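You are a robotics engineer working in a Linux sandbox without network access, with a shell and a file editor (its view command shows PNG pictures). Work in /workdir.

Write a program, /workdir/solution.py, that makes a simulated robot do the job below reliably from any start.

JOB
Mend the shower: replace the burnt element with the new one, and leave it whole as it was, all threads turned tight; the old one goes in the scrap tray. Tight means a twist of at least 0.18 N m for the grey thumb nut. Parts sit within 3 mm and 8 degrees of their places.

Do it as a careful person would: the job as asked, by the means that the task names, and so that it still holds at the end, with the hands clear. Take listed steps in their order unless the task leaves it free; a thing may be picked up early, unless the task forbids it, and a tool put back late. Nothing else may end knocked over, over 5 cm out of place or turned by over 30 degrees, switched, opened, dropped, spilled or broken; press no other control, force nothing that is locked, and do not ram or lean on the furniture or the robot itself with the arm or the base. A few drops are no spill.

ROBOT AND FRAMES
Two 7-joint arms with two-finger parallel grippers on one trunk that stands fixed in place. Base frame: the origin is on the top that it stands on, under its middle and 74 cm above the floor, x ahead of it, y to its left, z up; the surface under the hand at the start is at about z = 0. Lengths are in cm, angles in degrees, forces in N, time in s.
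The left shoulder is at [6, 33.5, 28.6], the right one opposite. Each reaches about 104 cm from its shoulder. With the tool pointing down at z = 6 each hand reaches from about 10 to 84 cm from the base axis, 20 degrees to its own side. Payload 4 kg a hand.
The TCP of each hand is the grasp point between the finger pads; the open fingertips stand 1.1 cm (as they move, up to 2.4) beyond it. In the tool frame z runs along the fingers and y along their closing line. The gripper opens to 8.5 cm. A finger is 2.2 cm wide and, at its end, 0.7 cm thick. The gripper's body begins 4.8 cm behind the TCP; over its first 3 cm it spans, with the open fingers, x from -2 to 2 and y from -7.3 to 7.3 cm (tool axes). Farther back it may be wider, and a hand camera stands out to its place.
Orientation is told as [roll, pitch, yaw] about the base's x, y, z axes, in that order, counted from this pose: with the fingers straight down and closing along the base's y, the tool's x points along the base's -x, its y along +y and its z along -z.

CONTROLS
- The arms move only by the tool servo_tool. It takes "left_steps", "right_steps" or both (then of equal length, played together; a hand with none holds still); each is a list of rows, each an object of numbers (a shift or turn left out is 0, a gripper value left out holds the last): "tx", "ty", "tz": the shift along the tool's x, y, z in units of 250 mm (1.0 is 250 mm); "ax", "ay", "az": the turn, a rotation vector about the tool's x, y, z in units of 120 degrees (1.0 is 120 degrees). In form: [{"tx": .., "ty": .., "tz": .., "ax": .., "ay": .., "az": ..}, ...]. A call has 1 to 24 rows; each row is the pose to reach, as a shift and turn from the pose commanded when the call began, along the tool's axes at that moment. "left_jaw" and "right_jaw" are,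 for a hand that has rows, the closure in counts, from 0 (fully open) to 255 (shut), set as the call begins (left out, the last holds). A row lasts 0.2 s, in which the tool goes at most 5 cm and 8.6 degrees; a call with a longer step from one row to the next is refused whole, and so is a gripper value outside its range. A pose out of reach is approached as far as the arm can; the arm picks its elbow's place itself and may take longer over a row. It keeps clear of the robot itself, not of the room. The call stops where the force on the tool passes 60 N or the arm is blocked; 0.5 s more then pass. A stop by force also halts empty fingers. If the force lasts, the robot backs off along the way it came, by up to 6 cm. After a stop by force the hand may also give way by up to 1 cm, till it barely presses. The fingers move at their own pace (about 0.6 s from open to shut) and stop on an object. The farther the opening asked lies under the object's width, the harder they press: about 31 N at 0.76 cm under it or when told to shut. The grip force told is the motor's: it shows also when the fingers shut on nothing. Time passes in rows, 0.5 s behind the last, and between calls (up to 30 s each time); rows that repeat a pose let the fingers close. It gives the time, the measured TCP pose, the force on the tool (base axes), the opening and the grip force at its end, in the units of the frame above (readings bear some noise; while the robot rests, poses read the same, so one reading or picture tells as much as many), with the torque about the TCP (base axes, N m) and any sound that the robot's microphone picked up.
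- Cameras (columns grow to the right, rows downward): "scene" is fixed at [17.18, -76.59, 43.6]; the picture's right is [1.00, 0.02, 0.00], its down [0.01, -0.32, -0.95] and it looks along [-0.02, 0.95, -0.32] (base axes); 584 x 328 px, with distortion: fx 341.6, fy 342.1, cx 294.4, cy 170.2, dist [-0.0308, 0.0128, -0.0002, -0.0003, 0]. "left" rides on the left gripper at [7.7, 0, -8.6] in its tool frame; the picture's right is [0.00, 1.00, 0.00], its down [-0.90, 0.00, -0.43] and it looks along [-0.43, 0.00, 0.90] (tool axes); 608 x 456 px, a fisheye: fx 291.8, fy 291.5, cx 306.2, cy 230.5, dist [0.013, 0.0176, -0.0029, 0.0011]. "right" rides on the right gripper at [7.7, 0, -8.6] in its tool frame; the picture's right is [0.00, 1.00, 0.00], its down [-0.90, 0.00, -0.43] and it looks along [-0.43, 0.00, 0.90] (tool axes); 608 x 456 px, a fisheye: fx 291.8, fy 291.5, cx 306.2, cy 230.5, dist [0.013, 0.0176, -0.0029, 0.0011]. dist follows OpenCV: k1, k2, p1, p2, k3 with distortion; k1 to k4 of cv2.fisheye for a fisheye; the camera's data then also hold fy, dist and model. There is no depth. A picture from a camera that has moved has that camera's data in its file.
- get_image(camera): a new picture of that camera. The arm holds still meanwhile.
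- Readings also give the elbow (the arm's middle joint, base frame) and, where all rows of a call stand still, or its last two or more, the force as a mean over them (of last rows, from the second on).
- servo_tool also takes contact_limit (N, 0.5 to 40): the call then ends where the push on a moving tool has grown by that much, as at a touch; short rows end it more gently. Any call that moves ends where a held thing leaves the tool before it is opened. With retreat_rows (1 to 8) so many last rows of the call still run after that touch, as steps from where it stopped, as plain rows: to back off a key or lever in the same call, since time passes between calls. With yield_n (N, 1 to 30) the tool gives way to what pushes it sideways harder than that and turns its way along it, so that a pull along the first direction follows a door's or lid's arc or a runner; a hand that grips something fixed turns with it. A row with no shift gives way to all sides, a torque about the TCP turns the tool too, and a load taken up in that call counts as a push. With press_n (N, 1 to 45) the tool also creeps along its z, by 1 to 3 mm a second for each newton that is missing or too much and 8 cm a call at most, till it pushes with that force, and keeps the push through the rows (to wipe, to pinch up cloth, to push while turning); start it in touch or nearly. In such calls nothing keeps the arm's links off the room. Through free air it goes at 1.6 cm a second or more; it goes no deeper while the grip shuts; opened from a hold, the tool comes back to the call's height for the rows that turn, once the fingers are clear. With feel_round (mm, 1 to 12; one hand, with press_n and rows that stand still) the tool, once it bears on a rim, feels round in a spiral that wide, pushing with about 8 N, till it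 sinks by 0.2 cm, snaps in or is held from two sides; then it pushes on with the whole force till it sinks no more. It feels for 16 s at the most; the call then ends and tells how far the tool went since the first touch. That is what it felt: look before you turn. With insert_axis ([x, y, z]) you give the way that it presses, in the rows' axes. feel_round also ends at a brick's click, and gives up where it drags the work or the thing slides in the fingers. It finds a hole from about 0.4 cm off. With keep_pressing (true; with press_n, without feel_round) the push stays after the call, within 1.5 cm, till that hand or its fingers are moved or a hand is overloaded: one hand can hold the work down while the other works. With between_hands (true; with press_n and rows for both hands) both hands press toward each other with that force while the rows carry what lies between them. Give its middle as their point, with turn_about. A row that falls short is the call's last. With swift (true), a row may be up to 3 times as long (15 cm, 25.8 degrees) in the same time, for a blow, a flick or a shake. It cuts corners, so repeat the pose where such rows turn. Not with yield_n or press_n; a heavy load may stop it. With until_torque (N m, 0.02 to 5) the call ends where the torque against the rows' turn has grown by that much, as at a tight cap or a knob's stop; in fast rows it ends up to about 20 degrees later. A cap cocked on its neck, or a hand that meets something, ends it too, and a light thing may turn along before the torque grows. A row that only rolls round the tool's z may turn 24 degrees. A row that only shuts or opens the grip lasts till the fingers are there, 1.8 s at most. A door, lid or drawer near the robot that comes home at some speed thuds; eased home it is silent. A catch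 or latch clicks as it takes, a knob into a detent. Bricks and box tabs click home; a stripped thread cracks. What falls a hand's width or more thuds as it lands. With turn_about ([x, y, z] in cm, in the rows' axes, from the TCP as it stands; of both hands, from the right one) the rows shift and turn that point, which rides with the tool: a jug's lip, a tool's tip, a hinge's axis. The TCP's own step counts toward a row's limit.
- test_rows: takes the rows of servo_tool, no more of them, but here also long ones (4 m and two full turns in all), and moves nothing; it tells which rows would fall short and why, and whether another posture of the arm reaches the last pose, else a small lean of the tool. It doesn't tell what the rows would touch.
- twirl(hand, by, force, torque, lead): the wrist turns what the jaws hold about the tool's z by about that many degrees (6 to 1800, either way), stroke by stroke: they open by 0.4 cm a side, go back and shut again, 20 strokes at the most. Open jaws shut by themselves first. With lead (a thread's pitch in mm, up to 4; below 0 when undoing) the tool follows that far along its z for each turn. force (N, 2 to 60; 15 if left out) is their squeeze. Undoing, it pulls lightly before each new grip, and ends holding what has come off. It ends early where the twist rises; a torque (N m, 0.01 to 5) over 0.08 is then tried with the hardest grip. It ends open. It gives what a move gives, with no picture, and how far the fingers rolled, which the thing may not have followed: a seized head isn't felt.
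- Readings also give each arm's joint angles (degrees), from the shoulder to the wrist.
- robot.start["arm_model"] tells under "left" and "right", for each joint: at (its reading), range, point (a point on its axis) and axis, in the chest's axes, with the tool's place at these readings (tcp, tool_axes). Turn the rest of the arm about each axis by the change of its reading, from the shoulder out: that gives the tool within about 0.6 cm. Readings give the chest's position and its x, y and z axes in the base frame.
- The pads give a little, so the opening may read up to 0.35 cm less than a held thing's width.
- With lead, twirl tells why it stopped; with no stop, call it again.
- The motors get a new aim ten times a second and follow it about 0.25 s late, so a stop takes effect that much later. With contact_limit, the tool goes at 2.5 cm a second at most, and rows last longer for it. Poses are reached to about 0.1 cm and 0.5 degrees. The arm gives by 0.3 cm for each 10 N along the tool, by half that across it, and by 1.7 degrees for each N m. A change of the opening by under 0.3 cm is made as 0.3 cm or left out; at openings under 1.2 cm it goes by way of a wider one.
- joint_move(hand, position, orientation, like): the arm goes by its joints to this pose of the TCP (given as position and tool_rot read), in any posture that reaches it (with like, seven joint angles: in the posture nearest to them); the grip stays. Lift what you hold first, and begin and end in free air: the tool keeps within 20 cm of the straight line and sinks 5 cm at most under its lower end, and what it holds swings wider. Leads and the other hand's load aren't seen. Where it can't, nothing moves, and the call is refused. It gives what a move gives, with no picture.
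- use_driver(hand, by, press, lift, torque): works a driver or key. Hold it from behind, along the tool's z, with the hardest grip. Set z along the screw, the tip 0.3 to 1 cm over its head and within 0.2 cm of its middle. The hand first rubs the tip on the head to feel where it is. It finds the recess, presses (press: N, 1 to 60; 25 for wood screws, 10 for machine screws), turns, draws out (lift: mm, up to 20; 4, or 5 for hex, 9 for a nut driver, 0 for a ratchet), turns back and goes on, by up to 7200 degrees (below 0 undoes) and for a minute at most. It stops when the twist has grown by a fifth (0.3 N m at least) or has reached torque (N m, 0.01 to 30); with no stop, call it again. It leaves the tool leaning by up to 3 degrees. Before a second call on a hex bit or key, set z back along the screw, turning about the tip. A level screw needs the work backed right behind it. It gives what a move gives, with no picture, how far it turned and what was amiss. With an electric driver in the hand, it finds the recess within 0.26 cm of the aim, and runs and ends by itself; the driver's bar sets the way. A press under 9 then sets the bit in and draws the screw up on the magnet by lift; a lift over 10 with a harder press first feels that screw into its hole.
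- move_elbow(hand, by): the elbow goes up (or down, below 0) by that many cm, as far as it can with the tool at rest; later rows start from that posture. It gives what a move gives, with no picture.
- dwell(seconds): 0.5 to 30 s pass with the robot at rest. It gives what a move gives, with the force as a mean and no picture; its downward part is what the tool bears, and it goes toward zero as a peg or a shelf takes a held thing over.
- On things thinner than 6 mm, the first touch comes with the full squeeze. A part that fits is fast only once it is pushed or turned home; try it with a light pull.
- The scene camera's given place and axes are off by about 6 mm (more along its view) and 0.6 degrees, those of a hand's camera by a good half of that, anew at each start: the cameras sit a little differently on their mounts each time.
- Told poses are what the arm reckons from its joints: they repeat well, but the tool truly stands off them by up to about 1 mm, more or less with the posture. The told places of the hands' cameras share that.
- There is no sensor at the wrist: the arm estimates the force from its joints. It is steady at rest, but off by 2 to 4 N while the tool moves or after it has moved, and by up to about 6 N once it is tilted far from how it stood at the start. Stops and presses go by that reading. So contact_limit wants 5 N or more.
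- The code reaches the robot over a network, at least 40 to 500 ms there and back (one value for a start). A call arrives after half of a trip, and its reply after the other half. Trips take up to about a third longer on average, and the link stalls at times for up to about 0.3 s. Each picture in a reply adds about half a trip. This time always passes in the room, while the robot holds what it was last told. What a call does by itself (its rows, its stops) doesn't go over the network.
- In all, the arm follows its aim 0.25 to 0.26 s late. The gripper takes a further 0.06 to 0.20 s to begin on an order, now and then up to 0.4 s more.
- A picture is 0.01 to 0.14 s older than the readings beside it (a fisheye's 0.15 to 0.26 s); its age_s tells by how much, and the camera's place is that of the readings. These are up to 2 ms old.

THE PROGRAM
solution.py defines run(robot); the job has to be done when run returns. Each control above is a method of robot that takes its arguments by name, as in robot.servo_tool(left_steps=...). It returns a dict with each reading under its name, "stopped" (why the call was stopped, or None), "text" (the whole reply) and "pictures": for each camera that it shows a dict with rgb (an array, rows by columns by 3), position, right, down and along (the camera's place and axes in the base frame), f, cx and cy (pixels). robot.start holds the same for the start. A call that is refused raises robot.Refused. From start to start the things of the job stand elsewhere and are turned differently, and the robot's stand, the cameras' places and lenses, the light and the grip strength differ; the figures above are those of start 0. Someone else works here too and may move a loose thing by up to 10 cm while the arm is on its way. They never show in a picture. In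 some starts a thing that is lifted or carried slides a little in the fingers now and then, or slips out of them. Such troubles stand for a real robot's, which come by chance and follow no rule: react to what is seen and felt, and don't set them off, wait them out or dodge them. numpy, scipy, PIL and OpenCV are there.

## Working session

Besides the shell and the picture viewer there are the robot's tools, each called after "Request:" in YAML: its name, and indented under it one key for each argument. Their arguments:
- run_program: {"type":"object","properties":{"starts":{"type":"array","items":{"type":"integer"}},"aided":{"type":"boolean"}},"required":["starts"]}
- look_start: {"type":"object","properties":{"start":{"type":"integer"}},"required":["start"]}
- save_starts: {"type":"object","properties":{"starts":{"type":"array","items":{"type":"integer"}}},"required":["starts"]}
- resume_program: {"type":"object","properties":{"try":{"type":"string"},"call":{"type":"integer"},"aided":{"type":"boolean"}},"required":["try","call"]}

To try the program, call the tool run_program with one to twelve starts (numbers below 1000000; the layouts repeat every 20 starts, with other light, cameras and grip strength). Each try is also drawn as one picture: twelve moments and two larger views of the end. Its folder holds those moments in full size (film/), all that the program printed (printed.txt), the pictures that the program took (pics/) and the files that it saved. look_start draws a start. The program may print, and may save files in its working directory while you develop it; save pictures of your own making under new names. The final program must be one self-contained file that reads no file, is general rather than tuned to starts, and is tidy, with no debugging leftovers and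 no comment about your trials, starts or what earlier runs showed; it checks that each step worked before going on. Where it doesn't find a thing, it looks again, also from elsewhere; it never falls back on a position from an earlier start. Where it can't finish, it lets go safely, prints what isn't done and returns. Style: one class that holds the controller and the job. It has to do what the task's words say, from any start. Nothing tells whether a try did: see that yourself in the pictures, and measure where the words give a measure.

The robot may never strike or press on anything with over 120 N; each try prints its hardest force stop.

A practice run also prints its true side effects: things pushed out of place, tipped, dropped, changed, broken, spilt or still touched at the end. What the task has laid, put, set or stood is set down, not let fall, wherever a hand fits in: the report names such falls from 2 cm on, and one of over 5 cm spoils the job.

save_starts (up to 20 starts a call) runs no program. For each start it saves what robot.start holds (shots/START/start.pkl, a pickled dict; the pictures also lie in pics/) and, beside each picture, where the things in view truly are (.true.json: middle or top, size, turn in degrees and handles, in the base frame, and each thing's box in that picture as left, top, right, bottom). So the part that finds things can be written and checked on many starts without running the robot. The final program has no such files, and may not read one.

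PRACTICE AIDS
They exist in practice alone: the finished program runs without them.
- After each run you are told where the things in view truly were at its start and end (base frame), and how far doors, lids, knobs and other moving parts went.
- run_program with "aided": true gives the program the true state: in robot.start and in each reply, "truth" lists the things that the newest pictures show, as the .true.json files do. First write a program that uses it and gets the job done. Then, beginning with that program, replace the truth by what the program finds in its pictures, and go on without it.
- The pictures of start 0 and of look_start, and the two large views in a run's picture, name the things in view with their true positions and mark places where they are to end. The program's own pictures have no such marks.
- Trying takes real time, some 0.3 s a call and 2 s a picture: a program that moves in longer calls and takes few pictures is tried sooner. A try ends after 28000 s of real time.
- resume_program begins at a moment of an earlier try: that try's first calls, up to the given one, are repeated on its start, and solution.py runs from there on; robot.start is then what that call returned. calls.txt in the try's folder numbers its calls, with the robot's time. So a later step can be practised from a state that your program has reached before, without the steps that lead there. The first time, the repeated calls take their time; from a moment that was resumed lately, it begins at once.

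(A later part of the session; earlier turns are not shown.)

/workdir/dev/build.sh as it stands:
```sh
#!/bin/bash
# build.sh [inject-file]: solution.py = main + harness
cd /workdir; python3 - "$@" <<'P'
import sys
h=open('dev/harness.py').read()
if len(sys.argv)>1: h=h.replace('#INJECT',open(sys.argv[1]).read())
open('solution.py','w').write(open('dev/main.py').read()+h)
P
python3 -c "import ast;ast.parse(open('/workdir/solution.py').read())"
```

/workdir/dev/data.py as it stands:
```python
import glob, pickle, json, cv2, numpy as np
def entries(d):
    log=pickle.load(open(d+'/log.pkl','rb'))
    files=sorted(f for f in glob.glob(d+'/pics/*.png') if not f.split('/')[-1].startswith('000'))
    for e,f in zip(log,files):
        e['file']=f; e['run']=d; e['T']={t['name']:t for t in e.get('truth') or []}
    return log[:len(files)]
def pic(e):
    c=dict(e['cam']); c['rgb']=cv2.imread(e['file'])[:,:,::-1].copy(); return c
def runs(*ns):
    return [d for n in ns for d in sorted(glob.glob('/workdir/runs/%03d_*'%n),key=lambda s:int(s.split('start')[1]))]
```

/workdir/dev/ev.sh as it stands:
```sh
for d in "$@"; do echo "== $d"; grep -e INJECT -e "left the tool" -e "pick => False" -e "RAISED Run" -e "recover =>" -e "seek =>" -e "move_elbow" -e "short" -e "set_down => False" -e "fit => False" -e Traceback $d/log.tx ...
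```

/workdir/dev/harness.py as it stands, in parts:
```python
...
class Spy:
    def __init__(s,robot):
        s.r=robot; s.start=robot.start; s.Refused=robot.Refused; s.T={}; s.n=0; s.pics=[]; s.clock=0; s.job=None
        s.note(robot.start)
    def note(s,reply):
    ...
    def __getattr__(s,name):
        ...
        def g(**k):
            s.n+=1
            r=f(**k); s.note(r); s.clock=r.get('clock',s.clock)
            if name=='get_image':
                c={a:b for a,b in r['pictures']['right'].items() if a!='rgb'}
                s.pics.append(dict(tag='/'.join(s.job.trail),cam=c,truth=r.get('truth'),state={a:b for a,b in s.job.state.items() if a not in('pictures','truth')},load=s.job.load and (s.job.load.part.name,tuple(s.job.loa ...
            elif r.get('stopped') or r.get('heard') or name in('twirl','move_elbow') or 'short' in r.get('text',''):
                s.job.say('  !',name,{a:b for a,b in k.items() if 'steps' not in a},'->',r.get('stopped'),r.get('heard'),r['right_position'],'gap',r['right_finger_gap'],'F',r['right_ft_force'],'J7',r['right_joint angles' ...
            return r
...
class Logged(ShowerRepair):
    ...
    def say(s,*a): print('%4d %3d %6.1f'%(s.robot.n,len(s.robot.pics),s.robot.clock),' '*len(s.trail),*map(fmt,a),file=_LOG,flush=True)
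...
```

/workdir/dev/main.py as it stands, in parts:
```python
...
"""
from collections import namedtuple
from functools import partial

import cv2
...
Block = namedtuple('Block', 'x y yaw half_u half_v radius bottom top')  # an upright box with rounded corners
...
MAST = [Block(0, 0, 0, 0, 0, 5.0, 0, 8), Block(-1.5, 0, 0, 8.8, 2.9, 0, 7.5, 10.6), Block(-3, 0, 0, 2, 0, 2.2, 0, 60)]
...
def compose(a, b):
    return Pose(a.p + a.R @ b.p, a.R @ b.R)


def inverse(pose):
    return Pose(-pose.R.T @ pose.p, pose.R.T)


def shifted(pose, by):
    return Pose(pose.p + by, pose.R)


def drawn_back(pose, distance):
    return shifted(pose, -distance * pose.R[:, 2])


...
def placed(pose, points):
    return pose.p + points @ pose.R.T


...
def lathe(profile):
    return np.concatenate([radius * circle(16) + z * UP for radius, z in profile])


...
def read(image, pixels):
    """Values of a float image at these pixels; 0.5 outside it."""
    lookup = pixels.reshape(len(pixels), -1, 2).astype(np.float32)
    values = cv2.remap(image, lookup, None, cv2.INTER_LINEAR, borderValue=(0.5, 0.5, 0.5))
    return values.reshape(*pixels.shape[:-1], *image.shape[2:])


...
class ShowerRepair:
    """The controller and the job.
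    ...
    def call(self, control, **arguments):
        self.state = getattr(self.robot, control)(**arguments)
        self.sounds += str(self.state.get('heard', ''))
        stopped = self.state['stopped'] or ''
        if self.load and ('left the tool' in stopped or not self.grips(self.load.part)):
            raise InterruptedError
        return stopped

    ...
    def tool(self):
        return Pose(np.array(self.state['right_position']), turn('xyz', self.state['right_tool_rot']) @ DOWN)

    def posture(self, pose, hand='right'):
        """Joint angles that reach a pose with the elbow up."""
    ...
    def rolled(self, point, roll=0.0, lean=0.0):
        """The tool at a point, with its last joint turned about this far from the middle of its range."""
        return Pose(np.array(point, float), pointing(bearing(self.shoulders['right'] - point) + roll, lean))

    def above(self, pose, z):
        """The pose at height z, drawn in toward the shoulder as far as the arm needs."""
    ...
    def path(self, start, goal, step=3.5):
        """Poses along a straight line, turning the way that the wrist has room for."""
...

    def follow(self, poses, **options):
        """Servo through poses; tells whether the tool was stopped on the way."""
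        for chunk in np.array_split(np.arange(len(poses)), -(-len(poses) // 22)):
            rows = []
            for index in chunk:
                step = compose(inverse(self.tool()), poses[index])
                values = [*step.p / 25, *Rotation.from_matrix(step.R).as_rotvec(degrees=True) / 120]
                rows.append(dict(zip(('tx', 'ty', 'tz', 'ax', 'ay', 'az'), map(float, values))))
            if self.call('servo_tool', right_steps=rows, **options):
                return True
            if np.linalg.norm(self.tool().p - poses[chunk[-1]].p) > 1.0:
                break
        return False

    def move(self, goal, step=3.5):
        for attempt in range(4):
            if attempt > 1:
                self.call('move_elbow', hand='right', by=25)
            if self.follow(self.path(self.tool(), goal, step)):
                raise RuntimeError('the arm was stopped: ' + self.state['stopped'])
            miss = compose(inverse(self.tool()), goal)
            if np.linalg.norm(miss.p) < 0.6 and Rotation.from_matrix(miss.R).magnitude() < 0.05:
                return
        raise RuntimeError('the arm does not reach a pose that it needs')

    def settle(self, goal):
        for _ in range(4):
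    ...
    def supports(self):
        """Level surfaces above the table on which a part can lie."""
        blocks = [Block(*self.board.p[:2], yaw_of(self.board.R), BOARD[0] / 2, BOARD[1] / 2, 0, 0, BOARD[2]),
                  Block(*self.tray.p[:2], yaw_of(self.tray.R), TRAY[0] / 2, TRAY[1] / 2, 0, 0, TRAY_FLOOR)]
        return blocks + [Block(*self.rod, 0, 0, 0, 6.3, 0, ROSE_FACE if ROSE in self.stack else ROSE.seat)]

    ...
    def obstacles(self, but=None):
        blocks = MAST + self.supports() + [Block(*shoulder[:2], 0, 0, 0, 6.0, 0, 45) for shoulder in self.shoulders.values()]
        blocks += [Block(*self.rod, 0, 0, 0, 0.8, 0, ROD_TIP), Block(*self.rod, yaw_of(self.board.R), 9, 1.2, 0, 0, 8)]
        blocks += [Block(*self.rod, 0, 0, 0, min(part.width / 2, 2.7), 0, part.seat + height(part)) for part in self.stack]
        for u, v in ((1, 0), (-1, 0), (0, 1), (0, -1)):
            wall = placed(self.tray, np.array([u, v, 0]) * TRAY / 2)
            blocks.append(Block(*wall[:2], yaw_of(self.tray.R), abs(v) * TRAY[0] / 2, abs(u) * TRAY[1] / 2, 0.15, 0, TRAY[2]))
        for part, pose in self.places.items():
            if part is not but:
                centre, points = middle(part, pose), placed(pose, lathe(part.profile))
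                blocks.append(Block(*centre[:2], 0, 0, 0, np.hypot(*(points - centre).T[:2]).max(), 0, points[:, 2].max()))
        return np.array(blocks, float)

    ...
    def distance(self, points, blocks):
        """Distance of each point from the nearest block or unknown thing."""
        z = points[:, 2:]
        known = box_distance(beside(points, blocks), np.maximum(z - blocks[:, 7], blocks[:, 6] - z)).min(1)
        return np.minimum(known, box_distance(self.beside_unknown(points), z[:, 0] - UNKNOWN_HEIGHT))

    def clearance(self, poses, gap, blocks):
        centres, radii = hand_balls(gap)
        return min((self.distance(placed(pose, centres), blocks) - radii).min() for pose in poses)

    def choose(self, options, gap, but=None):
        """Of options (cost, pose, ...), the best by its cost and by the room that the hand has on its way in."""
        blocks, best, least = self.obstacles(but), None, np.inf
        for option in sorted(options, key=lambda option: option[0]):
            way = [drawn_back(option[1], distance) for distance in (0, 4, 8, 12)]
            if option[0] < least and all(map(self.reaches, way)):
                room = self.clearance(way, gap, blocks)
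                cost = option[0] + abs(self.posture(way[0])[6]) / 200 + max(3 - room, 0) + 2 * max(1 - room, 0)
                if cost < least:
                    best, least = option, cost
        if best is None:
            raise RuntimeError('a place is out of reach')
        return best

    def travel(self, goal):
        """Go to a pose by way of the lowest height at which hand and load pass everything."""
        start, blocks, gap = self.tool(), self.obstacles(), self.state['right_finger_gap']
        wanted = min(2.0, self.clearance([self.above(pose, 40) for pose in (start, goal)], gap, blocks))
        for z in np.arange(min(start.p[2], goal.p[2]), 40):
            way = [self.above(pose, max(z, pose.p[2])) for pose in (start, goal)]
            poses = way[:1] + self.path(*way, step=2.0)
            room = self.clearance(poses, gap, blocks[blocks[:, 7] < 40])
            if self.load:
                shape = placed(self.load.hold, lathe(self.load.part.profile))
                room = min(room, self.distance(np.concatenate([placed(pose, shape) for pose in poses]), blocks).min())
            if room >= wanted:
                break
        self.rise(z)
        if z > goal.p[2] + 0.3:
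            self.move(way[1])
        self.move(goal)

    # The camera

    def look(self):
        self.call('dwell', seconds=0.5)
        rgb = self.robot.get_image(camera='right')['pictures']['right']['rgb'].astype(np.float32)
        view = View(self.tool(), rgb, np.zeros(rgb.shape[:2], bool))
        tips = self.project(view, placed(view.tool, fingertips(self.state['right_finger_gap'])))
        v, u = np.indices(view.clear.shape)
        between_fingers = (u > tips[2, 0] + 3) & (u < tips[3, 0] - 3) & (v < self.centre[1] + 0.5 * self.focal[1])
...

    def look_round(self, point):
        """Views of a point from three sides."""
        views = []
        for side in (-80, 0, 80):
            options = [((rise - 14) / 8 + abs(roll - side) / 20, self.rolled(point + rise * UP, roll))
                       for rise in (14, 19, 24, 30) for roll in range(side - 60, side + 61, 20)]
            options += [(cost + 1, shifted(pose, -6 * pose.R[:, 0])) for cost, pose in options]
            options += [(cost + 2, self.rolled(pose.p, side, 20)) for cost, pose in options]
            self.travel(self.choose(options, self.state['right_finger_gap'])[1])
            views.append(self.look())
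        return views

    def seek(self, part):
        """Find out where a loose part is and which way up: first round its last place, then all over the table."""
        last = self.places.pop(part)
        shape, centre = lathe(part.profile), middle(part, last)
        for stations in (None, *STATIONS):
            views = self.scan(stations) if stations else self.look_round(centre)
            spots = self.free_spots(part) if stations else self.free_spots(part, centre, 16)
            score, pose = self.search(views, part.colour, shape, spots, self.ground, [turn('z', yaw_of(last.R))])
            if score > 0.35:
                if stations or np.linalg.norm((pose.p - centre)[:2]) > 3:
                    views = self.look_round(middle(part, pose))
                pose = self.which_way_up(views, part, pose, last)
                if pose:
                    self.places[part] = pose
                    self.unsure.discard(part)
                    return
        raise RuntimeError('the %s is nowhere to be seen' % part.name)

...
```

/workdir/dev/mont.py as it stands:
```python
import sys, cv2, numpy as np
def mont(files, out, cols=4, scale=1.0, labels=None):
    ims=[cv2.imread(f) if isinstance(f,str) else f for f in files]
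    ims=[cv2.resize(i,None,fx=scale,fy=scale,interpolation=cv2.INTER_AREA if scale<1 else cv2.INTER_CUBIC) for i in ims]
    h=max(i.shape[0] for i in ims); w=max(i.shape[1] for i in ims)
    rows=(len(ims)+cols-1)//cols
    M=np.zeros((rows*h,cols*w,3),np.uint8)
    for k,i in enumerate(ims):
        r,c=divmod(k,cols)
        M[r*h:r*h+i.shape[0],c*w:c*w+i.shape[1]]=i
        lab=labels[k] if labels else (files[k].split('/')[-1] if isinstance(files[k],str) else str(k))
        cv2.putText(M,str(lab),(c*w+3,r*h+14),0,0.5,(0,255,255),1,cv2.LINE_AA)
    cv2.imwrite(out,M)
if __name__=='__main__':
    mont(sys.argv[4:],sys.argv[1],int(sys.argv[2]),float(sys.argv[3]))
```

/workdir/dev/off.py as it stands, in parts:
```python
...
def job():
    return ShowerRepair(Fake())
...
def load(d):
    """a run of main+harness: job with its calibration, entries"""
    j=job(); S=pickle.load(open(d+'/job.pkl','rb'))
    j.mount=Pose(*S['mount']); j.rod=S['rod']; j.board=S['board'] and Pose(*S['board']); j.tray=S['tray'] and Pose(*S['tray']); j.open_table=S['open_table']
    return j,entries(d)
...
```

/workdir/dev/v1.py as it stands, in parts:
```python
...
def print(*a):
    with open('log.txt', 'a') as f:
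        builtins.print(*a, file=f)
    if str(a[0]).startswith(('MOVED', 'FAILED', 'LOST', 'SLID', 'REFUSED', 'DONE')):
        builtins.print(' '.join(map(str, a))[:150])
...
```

```bash
cd /workdir && python3 - <<'P'
s=open('dev/main.py').read()
def rep(a,b,n=1):
    global s
    assert s.count(a)==n,(s.count(a),a)
    s=s.replace(a,b)
rep('''from collections import namedtuple
from functools import partial
''','''import heapq
from collections import namedtuple
from functools import partial
from itertools import product
''')
rep('''    def follow(self, poses, **options):
        """Servo through poses; tells whether the tool was stopped on the way."""
        for chunk in np.array_split(np.arange(len(poses)), -(-len(poses) // 22)):
            rows = []
            for index in chunk:
                step = compose(inverse(self.tool()), poses[index])
                values = [*step.p / 25, *Rotation.from_matrix(step.R).as_rotvec(degrees=True) / 120]
                rows.append(dict(zip(('tx', 'ty', 'tz', 'ax', 'ay', 'az'), map(float, values))))
            if self.call('servo_tool', right_steps=rows, **options):
''','''    def row(self, pose):
        step = compose(inverse(self.tool()), pose)
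        values = [*step.p / 25, *Rotation.from_matrix(step.R).as_rotvec(degrees=True) / 120]
        return dict(zip(('tx', 'ty', 'tz', 'ax', 'ay', 'az'), map(float, values)))

    def passable(self, stops):
        """Whether the robot itself finds that its arm gets to these poses, one after the other."""
        poses = [self.tool()]
        for stop in stops:
            leg = self.path(poses[-1], stop)
            poses += leg[11:-1:12] + leg[-1:]
        return 'fall short' not in self.robot.test_rows(right_steps=[self.row(pose) for pose in poses[1:]])['text']

    def follow(self, poses, **options):
        """Servo through poses; tells whether the tool was stopped on the way."""
        for chunk in np.array_split(np.arange(len(poses)), -(-len(poses) // 22)):
            if self.call('servo_tool', right_steps=[self.row(poses[index]) for index in chunk], **options):
''')
rep('''    def move(self, goal, step=3.5):
        for attempt in range(4):
''','''    def move(self, goal, step=3.5):
        start = self.tool()
        for attempt in range(4):
''')
rep('''                return
        raise RuntimeError('the arm does not reach a pose that it needs')
''','''                return
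        self.follow(self.path(self.tool(), start, step))
        raise RuntimeError('the arm does not reach a pose that it needs')
''')
rep("Block(*shoulder[:2], 0, 0, 0, 6.0, 0, 45)","Block(*shoulder[:2], 0, 0, 0, 6.0, 0, top) for shoulder, top in zip(self.shoulders.values(), (80, 45))]#X")
rep("]#X for shoulder in self.shoulders.values()]","]")
rep('''        blocks = MAST + self.supports() + [Block(*shoulder[:2], 0, 0, 0, 6.0, 0, top) for shoulder, top in zip(self.shoulders.values(), (80, 45))]
''','''        blocks = MAST + self.supports()
        blocks += [Block(*self.shoulders[hand][:2], 0, 0, 0, 6.0, 0, top) for hand, top in (('left', 80), ('right', 45))]
''')
a=s.index('    def choose(self'); b=s.index('    # The camera')
s=s[:a]+'''    def choose(self, options, gap, but=None):
        """Of options (cost, pose, ...), the best by its cost and by the room that the hand has on its way in."""
        blocks = self.obstacles(but)
        queue = sorted((option[0], index, False) for index, option in enumerate(options))
        while queue:
            cost, index, rated = heapq.heappop(queue)
            way = [drawn_back(options[index][1], distance) for distance in (0, 4, 8, 12)]
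            if rated and self.passable(self.route(way[-1]) + way[:1]):
                return options[index]
            if not rated and all(map(self.reaches, way)):
                room = self.clearance(way, gap, blocks)
                cost += abs(self.posture(way[0])[6]) / 200 + max(3 - room, 0) + 2 * max(1 - room, 0)
                if room > -0.5:
                    heapq.heappush(queue, (cost, index, True))
        raise RuntimeError('a place is out of reach')

    def route(self, goal):
        """Stops on the way to a pose, at the lowest height at which hand and load pass everything."""
        start, blocks, gap = self.tool(), self.obstacles(), self.state['right_finger_gap']
        wanted = min(2.0, self.clearance([self.above(pose, 40) for pose in (start, goal)], gap, blocks))
        for z in np.arange(min(start.p[2], goal.p[2]), 40):
            way = [self.above(pose, max(z, pose.p[2])) for pose in (start, goal)]
            poses = way[:1] + self.path(*way, step=2.0)
            room = self.clearance(poses, gap, blocks[blocks[:, 7] < 40])
            if self.load:
                shape = placed(self.load.hold, lathe(self.load.part.profile))
                room = min(room, self.distance(np.concatenate([placed(pose, shape) for pose in poses]), blocks).min())
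            if room >= wanted:
                break
        return [stop for stop, end in zip(way, (start, goal)) if z > end.p[2] + 0.3] + [goal]

    def travel(self, goal):
        for stop in self.route(goal):
            self.move(stop)

'''+s[b:]
a=s.index('    def look_round(self'); b=s.index('    def seek(self')
s=s[:a]+'''    def look_round(self, point):
        """Views of a point from three sides."""
        views = []
        for side in (-80, 0, 80):
            options = []
            for roll, lean, ahead, aside, back in product(range(-150, 151, 10), (0, 20, -20), (0, 6), (0, -7, 7), (14, 19, 24, 30)):
                cost = abs(roll - side) / 20 + abs(lean) / 10 + ahead / 6 + abs(aside) / 5 + back / 8
                pose = self.rolled(point, roll, lean)
                options.append((cost, shifted(pose, -pose.R @ [ahead, aside, back])))
            self.travel(self.choose(options, self.state['right_finger_gap'])[1])
            views.append(self.look())
        return views

'''+s[b:]
open('dev/main.py','w').write(s)
P
grep -n "shoulders\[hand\]\[:2\]" dev/main.py
cat > dev/inj1.py <<'P'
import random
CHANCES={('thumb nut','off'):1.0,('thumb nut','fit'):1.0,('new element','fit'):0.6,('burnt element','off'):0.5,('chamber','off'):0.2,('chamber','fit'):0.2}
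def _follow(s,poses,**o):
    if not hasattr(s,'rng'):
        s.rng=random.Random(repr(s.robot.start['pictures']['right']['position'])+repr(s.robot.start['pictures']['right']['rgb'].sum())); s.plan={}; s.run_len=0
    if s.load and s.trail and not o:
        part=s.load.part; key=(part.name,'fit' if s.contacts is not None else 'off')
        if key not in s.plan:
            s.plan[key]=s.rng.uniform(4,40) if s.rng.random()<CHANCES.get(key,0) else None; s.run_len=0
        if s.plan[key] is not None:
            d=s.run_len+np.cumsum(np.linalg.norm(np.diff([s.tool().p]+[p.p for p in poses],axis=0),axis=1))
            if d[-1]>s.plan[key]:
                i=int(np.argmax(d>s.plan[key])); s.plan[key]=None
                if i: ShowerRepair.follow(s,poses[:i])
                s.load=None
                s.say('INJECTED DROP',part,s.tool())
                ShowerRepair.follow(s,poses[i:i+3],right_jaw=int(255*(1-(part.width+0.8)/8.5)))
                s.call('dwell',seconds=0.5)
                raise InterruptedError
            s.run_len=d[-1]
    return ShowerRepair.follow(s,poses,**o)
Logged.follow=_follow
P
python3 - <<'P'
h=open('/workdir/dev/harness.py').read()
h=h.replace("""            elif r.get('stopped')""","""            elif name=='test_rows':
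                if 'short' in r['text'] or s.first: s.job.say('  ? test',len(k['right_steps']),r['text'][:260]); s.first=False
            elif r.get('stopped')""").replace("s.job=None\n","s.job=None; s.first=True\n")
open('/workdir/dev/harness.py','w').write(h)
P
dev/build.sh dev/inj1.py; cd dev; python3 - <<'P'
from off import *
j,E=load('/workdir/runs/019_start58')
t=time.time()
options=[]
point=np.array([15.1,34.5,1])
for roll, lean, ahead, aside, back in product(range(-150, 151, 10), (0, 20, -20), (0, 6), (0, -7, 7), (14, 19, 24, 30)):
    cost = abs(roll - 0) / 20 + abs(lean) / 10 + ahead / 6 + abs(aside) / 5 + back / 8
    pose = j.rolled(point, roll, lean)
    options.append((cost, shifted(pose, -pose.R @ [ahead, aside, back]),roll,lean,ahead,aside,back))
print(time.time()-t)
j.passable=lambda s:True
o=j.choose(options,5); print(time.time()-t,o[0],o[2:],o[1].p,j.clearance([o[1]],5,j.obstacles()))
P
```

```text
339:        blocks += [Block(*self.shoulders[hand][:2], 0, 0, 0, 6.0, 0, top) for hand, top in (('left', 80), ('right', 45))]
0.03196263313293457
0.05659294128417969 4.15 (0, 0, 6, -7, 14) [21.24 27.62 15.  ] 3.0141003169111094
```

Request:
run_program:
  starts: [74,75,76,77,78,79,80,81]
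  aided: true

```text
start 74: the program ran to its end; ended at 458 s after 183 calls; force stops 0; side effects: yd element burnt was dropped, not set down; picture: runs/021_start74/film.png
truly, at the start (base frame, cm): shower rose middle [26.5, -5.0, 12.4], turned -90.0 degrees; new element middle [30.7, 10.9, 2.2], turned -15.0 degrees; grey thumb nut middle [26.5, -5.0, 16.5], turned -90.0 degrees; scrap top [25.1, -31.3, 0.4], turned -126.0 degrees; leaflet middle [59.2, -4.8, 13.3], turned -93.0 degrees; scrap tray middle [25.1, -31.3, 1.5], turned -126.0 degrees
truly, at the end (base frame, cm): blue heating chamber middle [39.0, -37.9, 3.1], turned -159.0 degrees; red sealing ring middle [39.0, -38.0, 5.9], turned -159.0 degrees; shower rose middle [27.0, 26.5, 3.2], turned -69.0 degrees; new element middle [30.7, 10.9, 2.2], turned -15.0 degrees; grey thumb nut middle [17.9, 14.6, 1.0], turned 29.0 degrees; burnt element middle [26.0, -15.6, 2.7], turned 124.0 degrees; scrap top [25.1, -31.3, 0.4], turned -126.0 degrees; scrap tray middle [25.1, -31.3, 1.5], turned -126.0 degrees; leaflet middle [59.2, -4.8, 13.3], turned -93.0 degrees
Stopped, as a place is out of reach. Not done: put the burnt element in the scrap tray; find the contacts; fit the new element; fit the chamber; fit the sealing ring; fit the rose; fit the thumb nut.

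start 75: the program ran to its end; ended at 499 s after 223 calls; force stops 0; side effects: none; picture: runs/021_start75/film.png
truly, at the start (base frame, cm): shower rose middle [21.5, 0.0, 12.4], turned -90.0 degrees; new element middle [24.1, 17.2, 2.2], turned -165.0 degrees; grey thumb nut middle [21.5, 0.0, 16.5], turned -90.0 degrees; scrap top [19.7, -19.7, 0.4], turned -66.0 degrees; leaflet middle [48.6, -1.1, 13.3], turned -75.0 degrees
truly, at the end (base frame, cm): blue heating chamber middle [14.9, 20.5, 3.1], turned -120.0 degrees; red sealing ring middle [7.1, 23.5, 0.5], turned -84.0 degrees; shower rose middle [34.5, -50.0, 3.2], turned 172.0 degrees; new element middle [24.8, 17.0, 2.2], turned -167.0 degrees; grey thumb nut middle [39.0, -36.5, 1.0], turned -98.0 degrees; burnt element middle [21.5, 0.0, 10.0], turned -90.0 degrees; scrap top [19.7, -19.7, 0.4], turned -66.0 degrees
Stopped, as the arm does not reach a pose that it needs. Not done: take off the chamber; put the burnt element in the scrap tray; find the contacts; fit the new element; fit the chamber; fit the sealing ring; fit the rose; fit the thumb nut.

start 76: the program ran to its end; ended at 938 s after 469 calls; force stops 0; side effects: none; picture: runs/021_start76/film.png
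truly, at the start (base frame, cm): shower rose middle [21.5, 5.0, 12.4], turned -90.0 degrees; new element middle [31.9, 15.9, 2.2], turned 131.0 degrees; grey thumb nut middle [21.5, 5.0, 16.5], turned -90.0 degrees; scrap top [11.4, -17.8, 0.4], turned -98.0 degrees
truly, at the end (base frame, cm): shower rose middle [21.5, 5.0, 12.4], turned -91.0 degrees; new element middle [21.5, 5.0, 10.0], turned 152.0 degrees; grey thumb nut middle [21.5, 5.0, 16.5], turned 57.0 degrees; burnt element middle [9.8, -18.4, 2.6], turned -140.0 degrees; scrap top [11.4, -17.8, 0.4], turned -98.0 degrees; scrap tray middle [11.4, -17.8, 1.5], turned -98.0 degrees
The shower is mended.

start 77: the program ran to its end; ended at 471 s after 163 calls; force stops 0; side effects: none; picture: runs/021_start77/film.png
truly, at the start (base frame, cm): shower rose middle [26.5, 10.0, 12.4], turned -90.0 degrees; new element middle [30.9, 31.9, 2.2], turned 89.0 degrees; grey thumb nut middle [26.5, 10.0, 16.5], turned -90.0 degrees; scrap top [24.6, -10.7, 0.4], turned -62.0 degrees; leaflet middle [47.3, 6.7, 13.3], turned -86.0 degrees; scrap tray middle [24.6, -10.7, 1.5], turned -62.0 degrees
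truly, at the end (base frame, cm): 
Stopped, as a place is out of reach. Not done: take off the thumb nut; take off the rose; take off the chamber; put the burnt element in the scrap tray; find the contacts; fit the new element; fit the chamber; fit the sealing ring; fit the rose; fit the thumb nut.

start 78: the program ran to its end; ended at 496 s after 221 calls; force stops 0; side effects: none; picture: runs/021_start78/film.png
truly, at the start (base frame, cm): shower rose middle [21.5, 10.0, 12.4], turned -90.0 degrees; new element middle [12.3, 24.1, 2.2], turned 127.0 degrees; grey thumb nut middle [21.5, 10.0, 16.5], turned -90.0 degrees; scrap top [28.4, -14.7, 0.4], turned -91.0 degrees; leaflet middle [49.5, 0.4, 13.3], turned -98.0 degrees
truly, at the end (base frame, cm): blue heating chamber middle [33.0, 25.0, 3.1], turned -100.0 degrees; red sealing ring middle [33.0, 24.9, 5.9], turned -101.0 degrees; shower rose middle [39.0, -38.0, 3.2], turned -175.0 degrees; new element middle [12.3, 24.1, 2.2], turned 127.0 degrees; grey thumb nut middle [24.0, 28.0, 1.0], turned 0.0 degrees; burnt element middle [28.7, -14.6, 2.6], turned -10.0 degrees; scrap top [28.4, -14.7, 0.4], turned -91.0 degrees
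Stopped, as the arm does not reach a pose that it needs. Not done: fit the new element; fit the chamber; fit the sealing ring; fit the rose; fit the thumb nut.

start 79: the program ran to its end; ended at 563 s after 234 calls; force stops 0; side effects: yd element burnt was dropped, not set down; picture: runs/021_start79/film.png
truly, at the start (base frame, cm): shower rose middle [26.5, 0.0, 12.4], turned -90.0 degrees; new element middle [22.9, 21.9, 2.2], turned -142.0 degrees; grey thumb nut middle [26.5, 0.0, 16.5], turned -90.0 degrees; scrap top [23.2, -25.6, 0.4], turned -53.0 degrees; leaflet middle [57.9, 9.3, 13.3], turned -90.0 degrees; scrap tray middle [23.2, -25.6, 1.5], turned -53.0 degrees
truly, at the end (base frame, cm): blue heating chamber middle [10.5, 14.6, 3.1], turned -78.0 degrees; red sealing ring middle [10.4, 14.6, 5.9], turned -78.0 degrees; shower rose middle [43.6, -24.4, 3.2], turned -133.0 degrees; new element middle [22.9, 21.9, 2.2], turned -142.0 degrees; grey thumb nut middle [34.5, 19.1, 1.0], turned 107.0 degrees; burnt element middle [17.4, -18.3, 1.8], turned 64.0 degrees; scrap top [23.2, -25.6, 0.4], turned -53.0 degrees; scrap tray middle [23.2, -25.6, 1.5], turned -53.0 degrees
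Stopped, as a place is out of reach. Not done: put the burnt element in the scrap tray; find the contacts; fit the new element; fit the chamber; fit the sealing ring; fit the rose; fit the thumb nut.

start 80: the program ran to its end; ended at 470 s after 182 calls; force stops 0; side effects: none; picture: runs/021_start80/film.png
truly, at the start (base frame, cm): shower rose middle [21.5, 10.0, 12.4], turned -90.0 degrees; new element middle [19.8, 27.4, 2.2], turned 166.0 degrees; grey thumb nut middle [21.5, 10.0, 16.5], turned -90.0 degrees; scrap top [16.6, -15.6, 0.4], turned -66.0 degrees; leaflet middle [50.2, 6.9, 13.3], turned -74.0 degrees; scrap tray middle [16.6, -15.6, 1.5], turned -66.0 degrees
truly, at the end (base frame, cm): blue heating chamber middle [34.1, -18.6, 2.7], turned 89.0 degrees; red sealing ring middle [44.0, -12.9, 0.5], turned -121.0 degrees; shower rose middle [39.0, -27.5, 3.2], turned -145.0 degrees; new element middle [19.8, 27.4, 2.2], turned 166.0 degrees; grey thumb nut middle [29.9, -7.9, 1.0], turned -32.0 degrees; burnt element middle [21.5, 10.0, 10.0], turned -90.0 degrees; scrap top [16.6, -15.6, 0.4], turned -66.0 degrees; scrap tray middle [16.6, -15.6, 1.5], turned -66.0 degrees; leaflet middle [50.2, 6.9, 13.3], turned -74.0 degrees
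Stopped, as a place is out of reach. Not done: take off the chamber; put the burnt element in the scrap tray; find the contacts; fit the new element; fit the chamber; fit the sealing ring; fit the rose; fit the thumb nut.

start 81: the program ran to its end; ended at 1047 s after 444 calls; force stops 0; side effects: yd element burnt was dropped, not set down; picture: runs/021_start81/film.png
truly, at the start (base frame, cm): shower rose middle [21.5, 5.0, 12.4], turned -90.0 degrees; new element middle [25.1, 20.2, 2.2], turned -37.0 degrees; grey thumb nut middle [21.5, 5.0, 16.5], turned -90.0 degrees; scrap top [10.9, -13.5, 0.4], turned -81.0 degrees; leaflet middle [53.2, 16.6, 13.3], turned -72.0 degrees
truly, at the end (base frame, cm): shower rose middle [21.5, 5.0, 12.4], turned -90.0 degrees; new element middle [21.5, 5.0, 10.0], turned -91.0 degrees; grey thumb nut middle [21.5, 5.0, 16.5], turned 129.0 degrees; burnt element middle [11.2, -11.7, 2.6], turned -169.0 degrees; scrap top [10.9, -13.5, 0.4], turned -81.0 degrees; scrap tray middle [10.9, -13.5, 1.5], turned -81.0 degrees; leaflet middle [53.2, 16.6, 13.3], turned -72.0 degrees
The shower is mended.
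```

```bash
cd /workdir; sed -i 's/-e "short"/-e "? test" -e "! servo.*short"/' dev/ev.sh; dev/ev.sh runs/021_start*
```

```text
bash: dev/ev.sh: Permission denied
```

```bash
cd /workdir && chmod +x dev/ev.sh; dev/ev.sh runs/021_start*
```

```text
== runs/021_start74
 64 12 312.5 ? test 5 every row is in reach
 67 12 319.2 INJECTED DROP thumb nut P([17.96 14.45 11.36] yaw -105 up -1.00)
 83 15 337.9 seek => None P([18.91 16.05 0. ] yaw -0 up 1.00)err [-0.09 0.15 0. ] true yaw 29.0 tilt 0
 83 15 337.9 recover => None 
 166 28 438.2 INJECTED DROP burnt element P([ 26.05 -11.61 24.01] yaw -159 up -1.00)
 181 31 454.0 seek => None P([ 25.8 -18.27 1.9 ] yaw 82 up 0.00)err [ 0.11 -0.49 -0.8 ] true yaw 124.0 tilt 120
 181 31 454.0 recover => None 
 181 31 454.0 pick RAISED RuntimeError('a place is out of reach')
 181 31 454.0 fetch RAISED RuntimeError('a place is out of reach')
== runs/021_start75
 61 12 307.4 ? test 6 right hand would fall short: row 4, 5, 6 (row 4: joint 6, 7 at its end (1 is at the shoulder); short by 1.4 cm and 105.0 degrees; another po
 62 12 307.4 ? test 6 right hand would fall short: row 4, 5, 6 (row 4: joint 6, 7 at its end (1 is at the shoulder); short by 1.9 cm and 90.0 degrees; another pos
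 65 12 313.9 INJECTED DROP thumb nut P([ 35.11 -28.57 23.48] yaw -126 up -1.00)
 98 18 355.1 seek => None P([ 33.13 -27.98 0. ] yaw -0 up 1.00)err [0.13 0.12 0. ] true yaw -37.0 tilt 0
 98 18 355.1 recover => None 
 190 34 459.3 INJECTED DROP chamber P([22.94 15.77 24.06] yaw -109 up -1.00)
 217 39 491.7 ! move_elbow {'hand': 'right', 'by': 25} -> None None (15.42,19.96,17.14) gap 7.10 F (1.00,-0.90,0.40) J7 25.10 
 219 39 493.4 ! move_elbow {'hand': 'right', 'by': 25} -> None None (15.41,19.96,17.13) gap 7.10 F (1.00,-0.90,0.40) J7 25.00 
 221 39 496.0 look_round RAISED RuntimeError('the arm does not reach a pose that it needs')
 221 39 496.0 seek RAISED RuntimeError('the arm does not reach a pose that it needs')
 221 39 496.0 recover RAISED RuntimeError('the arm does not reach a pose that it needs')
== runs/021_start76
 63 12 308.5 ? test 4 every row is in reach
 64 12 310.2 INJECTED DROP thumb nut P([23.27 2.37 21.51] yaw -8 up -1.00)
 83 15 332.2 seek => None P([23.43 2.06 14.2 ] yaw -0 up 1.00)err [ 0.13 0.06 -0. ] true yaw 92.0 tilt 0
 83 15 332.2 recover => None 
 201 36 467.7 seek => None P([ 9.77 -18.41 0.4 ] yaw -51 up 1.00)err [-0.03 -0.01 0. ] true yaw -140.0 tilt 0
 216 40 485.5 seek => None P([31.9 15.98 0. ] yaw 41 up 1.00)err [-0. 0.08 -0. ] true yaw 131.0 tilt 0
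 332 63 609.1 pick => False 
 357 69 637.4 seek => None P([ 32.31 -17.92 0. ] yaw -60 up 1.00)err [ 0.11 -0.12 0. ] true yaw 32.0 tilt 0
 377 73 658.9 INJECTED DROP thumb nut P([ 32.01 -17.47 12.68] yaw 120 up -0.99)
 393 76 674.3 seek => None P([ 32.5 -17.21 0. ] yaw -0 up 1.00)err [0.1 0.19 0. ] true yaw 35.0 tilt 0
 393 76 674.3 recover => None 
== runs/021_start77
 62 12 331.9 ? test 4 every row is in reach
 65 12 337.1 INJECTED DROP thumb nut P([ 8.97 16.11 17.25] yaw -45 up -1.00)
 93 18 376.1 seek => None P([ 3.34 14.2 1.9 ] yaw -180 up -1.00)err [-0.06 -0. 0. ] true yaw 162.0 tilt 180
 93 18 376.1 recover => None 
 103 20 387.8 pick => False 
 116 23 405.4 seek => None P([ 3.32 14.26 1.9 ] yaw 0 up -1.00)err [-0.08 0.06 0. ] true yaw 162.0 tilt 180
 126 25 417.1 pick => False 
 139 28 434.6 seek => None P([ 3.38 14.2 1.9 ] yaw -180 up -1.00)err [-0.02 -0. 0. ] true yaw 162.0 tilt 180
 157 32 453.9 ? test 4 right hand would fall short: row 3, 4 (row 3: the arm would meet the robot's body; short by 0.4 cm and 13.0 degrees; another posture of the
 157 32 453.9 set_down RAISED RuntimeError('a place is out of reach')
 157 32 453.9 park RAISED RuntimeError('a place is out of reach')
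 157 32 453.9 fetch RAISED RuntimeError('a place is out of reach')
 159 32 456.6 ? test 4 right hand would fall short: row 2, 3, 4 (row 2: the arm would meet the robot's body; short by 1.7 cm and 22.0 degrees; another posture of 
 159 32 456.6 set_down RAISED RuntimeError('a place is out of reach')
 159 32 456.6 park RAISED RuntimeError('a place is out of reach')
== runs/021_start78
 65 12 319.0 ? test 5 every row is in reach
 70 13 327.1 INJECTED DROP thumb nut P([24.02 27.93 6.77] yaw -105 up -1.00)
 86 16 345.2 seek => None P([23.94 28.08 0. ] yaw -0 up 1.00)err [-0.16 0.08 0. ] true yaw 0.0 tilt 0
 86 16 345.2 recover => None 
 209 37 485.2 ? test 2 right hand would fall short: row 1, 2 (row 1: the arm would meet the other arm; short by 11.0 cm and 55.0 degrees; another posture of the a
 210 37 485.2 ? test 2 right hand would fall short: row 1, 2 (row 1: the arm would meet the other arm; short by 11.4 cm and 48.0 degrees; another posture of the a
 211 37 485.2 ? test 3 right hand would fall short: row 1, 2, 3 (row 1: the arm would meet the other arm; short by 8.8 cm and 51.0 degrees; another posture of the
 215 37 488.9 ! move_elbow {'hand': 'right', 'by': 25} -> None None (16.36,21.34,17.73) gap 4.71 F (1.80,0.60,-0.90) J7 22.90 
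 217 37 490.5 ! move_elbow {'hand': 'right', 'by': 25} -> None None (16.36,21.34,17.73) gap 4.71 F (1.90,0.50,-1.00) J7 22.90 
 219 37 492.8 look_round RAISED RuntimeError('the arm does not reach a pose that it needs')
 219 37 492.8 seek RAISED RuntimeError('the arm does not reach a pose that it needs')
 219 37 492.8 fetch RAISED RuntimeError('the arm does not reach a pose that it needs')
== runs/021_start79
 62 12 325.5 ? test 5 every row is in reach
 64 12 329.0 INJECTED DROP thumb nut P([27.6 2.61 21.8 ] yaw -9 up -1.00)
 81 15 353.0 seek => None P([28.03 3.52 14.2 ] yaw -0 up 1.00)err [ 0.13 0.02 -0. ] true yaw 107.0 tilt 0
 81 15 353.0 recover => None 
 149 25 447.4 INJECTED DROP chamber P([10.51 14.45 19.69] yaw -105 up -1.00)
 165 28 468.6 seek => None P([10.37 14.87 0. ] yaw -0 up 1.00)err [-0.03 -0.03 0. ] true yaw -77.0 tilt 0
 165 28 468.6 recover => None 
 205 35 522.7 INJECTED DROP burnt element P([ 24.88 -11.83 23.95] yaw -175 up -1.00)
 232 41 558.6 seek => None P([ 19.46 -19.34 1.9 ] yaw 156 up 0.00)err [ 0.05 -0.15 0.05] true yaw 64.0 tilt 90
 232 41 558.6 recover => None 
 232 41 558.6 pick RAISED RuntimeError('a place is out of reach')
 232 41 558.6 fetch RAISED RuntimeError('a place is out of reach')
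== runs/021_start80
 63 12 325.0 ? test 5 every row is in reach
 66 12 332.8 INJECTED DROP thumb nut P([30.06 -7.93 11.35] yaw -135 up -1.00)
 82 15 351.4 seek => None P([28.59 -8.24 0. ] yaw -0 up 1.00)err [-0.11 0.16 0. ] true yaw -31.0 tilt 0
 82 15 351.4 recover => None 
 149 25 429.2 INJECTED DROP chamber P([28.89 -3.57 25.23] yaw -133 up -1.00)
 180 31 466.1 seek => None P([ 31.02 -18.66 2.7 ] yaw 1 up 0.00)err [ 0.02 -0.01 0. ] true yaw 89.0 tilt 90
 180 31 466.1 recover => None 
 180 31 466.1 pick RAISED RuntimeError('a place is out of reach')
 180 31 466.1 fetch RAISED RuntimeError('a place is out of reach')
== runs/021_start81
 64 12 338.9 ? test 4 every row is in reach
 65 12 344.5 INJECTED DROP thumb nut P([33.19 -7.91 21.58] yaw -117 up -1.00)
 81 15 365.5 seek => None P([33.24 -7.93 0. ] yaw -0 up 1.00)err [-0.06 0.07 0. ] true yaw -18.0 tilt 0
 81 15 365.5 recover => None 
 170 28 495.3 INJECTED DROP burnt element P([ 11.33 -12.83 24.06] yaw 180 up -1.00)
 185 31 513.4 seek => None P([ 11.34 -11.68 0.4 ] yaw -0 up 1.00)err [0.14 0.02 0. ] true yaw -169.0 tilt 0
 185 31 513.4 recover => None 
 200 35 534.8 seek => None P([25.22 20.15 0. ] yaw -7 up 1.00)err [ 0.12 -0.05 -0. ] true yaw -37.0 tilt 0
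 222 40 563.0 INJECTED DROP new element P([21.53 4.97 24.11] yaw -159 up -1.00)
 229 41 572.5 recover => None 
 349 63 732.4 INJECTED DROP thumb nut P([ 36.05 -10.92 10.52] yaw -150 up -1.00)
 365 66 753.3 seek => None P([ 35.15 -11.58 0. ] yaw -0 up 1.00)err [0.05 0.02 0. ] true yaw 23.0 tilt 0
 365 66 753.3 recover => None 
 380 69 773.8 ! servo_tool {} -> stopped in row 2 (right hand): the held thing left the tool; the commanded pose is now the measured one None (35.19,-11.79,5.58) g
 394 72 792.8 seek => None P([ 35.25 -11.47 0. ] yaw -0 up 1.00)err [0.05 0.13 0. ] true yaw 15.0 tilt 0
 394 72 792.8 recover => None 
```

```bash
cd /workdir && sed -n '/find_contacts =>/,$p' runs/021_start78/log.txt | grep -v -e "^left_" -e '^$' | cut -c1-330 | head -50; echo; tail -32 runs/021_start75/log.txt | grep -v -e "^left_" -e '^$' | cut -c1-300
```

```text
 199  35  476.0  find_contacts => None -60.00
 199  35  476.0  fetch new element
 199  35  476.0   seek new element
 199  35  476.0    look_round [12.27 24.04  2.2 ]
 200  35  476.0     choose 3.15 P([12.73 17.05 16.2 ] yaw -176 up -1.00) room 4.4 J7 -79
 205  36  480.9     choose 3.15 P([19.23 23.27 16.2 ] yaw -96 up -1.00) room 4.1 J7 7
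 209  37  485.2       ? test 2 right hand would fall short: row 1, 2 (row 1: the arm would meet the other arm; short by 11.0 cm and 55.0 degrees; another posture of the arm reaches the last pose)
 210  37  485.2       ? test 2 right hand would fall short: row 1, 2 (row 1: the arm would meet the other arm; short by 11.4 cm and 48.0 degrees; another posture of the arm reaches the last pose)
 211  37  485.2       ? test 3 right hand would fall short: row 1, 2, 3 (row 1: the arm would meet the other arm; short by 8.8 cm and 51.0 degrees; another posture of the arm reaches the last pose)
 212  37  485.2     choose 3.77 P([10.31 17.32 21.2 ] yaw -16 up -1.00) room 4.1 J7 79
 213  37  487.2       ! servo_tool {} -> None None (16.37,21.33,17.75) gap 4.71 F (1.90,0.60,-1.00) J7 22.90 clock: 487.2
 214  37  488.0       ! servo_tool {} -> None None (16.36,21.34,17.73) gap 4.71 F (1.80,0.40,-0.80) J7 22.90 clock: 488.0
 215  37  488.9       ! move_elbow {'hand': 'right', 'by': 25} -> None None (16.36,21.34,17.73) gap 4.71 F (1.80,0.60,-0.90) J7 22.90 
 216  37  489.6       ! servo_tool {} -> None None (16.36,21.34,17.74) gap 4.71 F (1.90,0.50,-0.90) J7 22.90 clock: 489.6
 217  37  490.5       ! move_elbow {'hand': 'right', 'by': 25} -> None None (16.36,21.34,17.73) gap 4.71 F (1.90,0.50,-1.00) J7 22.90 
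 218  37  491.2       ! servo_tool {} -> None None (16.36,21.34,17.73) gap 4.71 F (2.10,0.60,-0.90) J7 22.90 clock: 491.2
 219  37  492.8    look_round RAISED RuntimeError('the arm does not reach a pose that it needs')
 219  37  492.8   seek RAISED RuntimeError('the arm does not reach a pose that it needs')
 219  37  492.8  fetch RAISED RuntimeError('the arm does not reach a pose that it needs')
 219  37  492.8  withdraw
 221  37  495.9  withdraw => None 
 221  37  495.9  end

 216  39  489.4       ! servo_tool {} -> None None (15.42,19.96,17.14) gap 7.10 F (0.50,-0.60,0.40) J7 1.30 clock: 489.4
 217  39  491.7       ! move_elbow {'hand': 'right', 'by': 25} -> None None (15.42,19.96,17.14) gap 7.10 F (1.00,-0.90,0.40) J7 25.10 
 218  39  492.5       ! servo_tool {} -> None None (15.41,19.96,17.14) gap 7.10 F (0.90,-0.90,0.40) J7 25.00 clock: 492.5
 219  39  493.4       ! move_elbow {'hand': 'right', 'by': 25} -> None None (15.41,19.96,17.13) gap 7.10 F (1.00,-0.90,0.40) J7 25.00 
 220  39  494.2       ! servo_tool {} -> None None (15.42,19.96,17.13) gap 7.10 F (1.00,-0.90,0.40) J7 25.00 clock: 494.2
 221  39  496.0    look_round RAISED RuntimeError('the arm does not reach a pose that it needs')
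 221  39  496.0   seek RAISED RuntimeError('the arm does not reach a pose that it needs')
 221  39  496.0  recover RAISED RuntimeError('the arm does not reach a pose that it needs')
 221  39  496.0  withdraw
 223  39  498.8  withdraw => None 
 223  39  498.8  end
```

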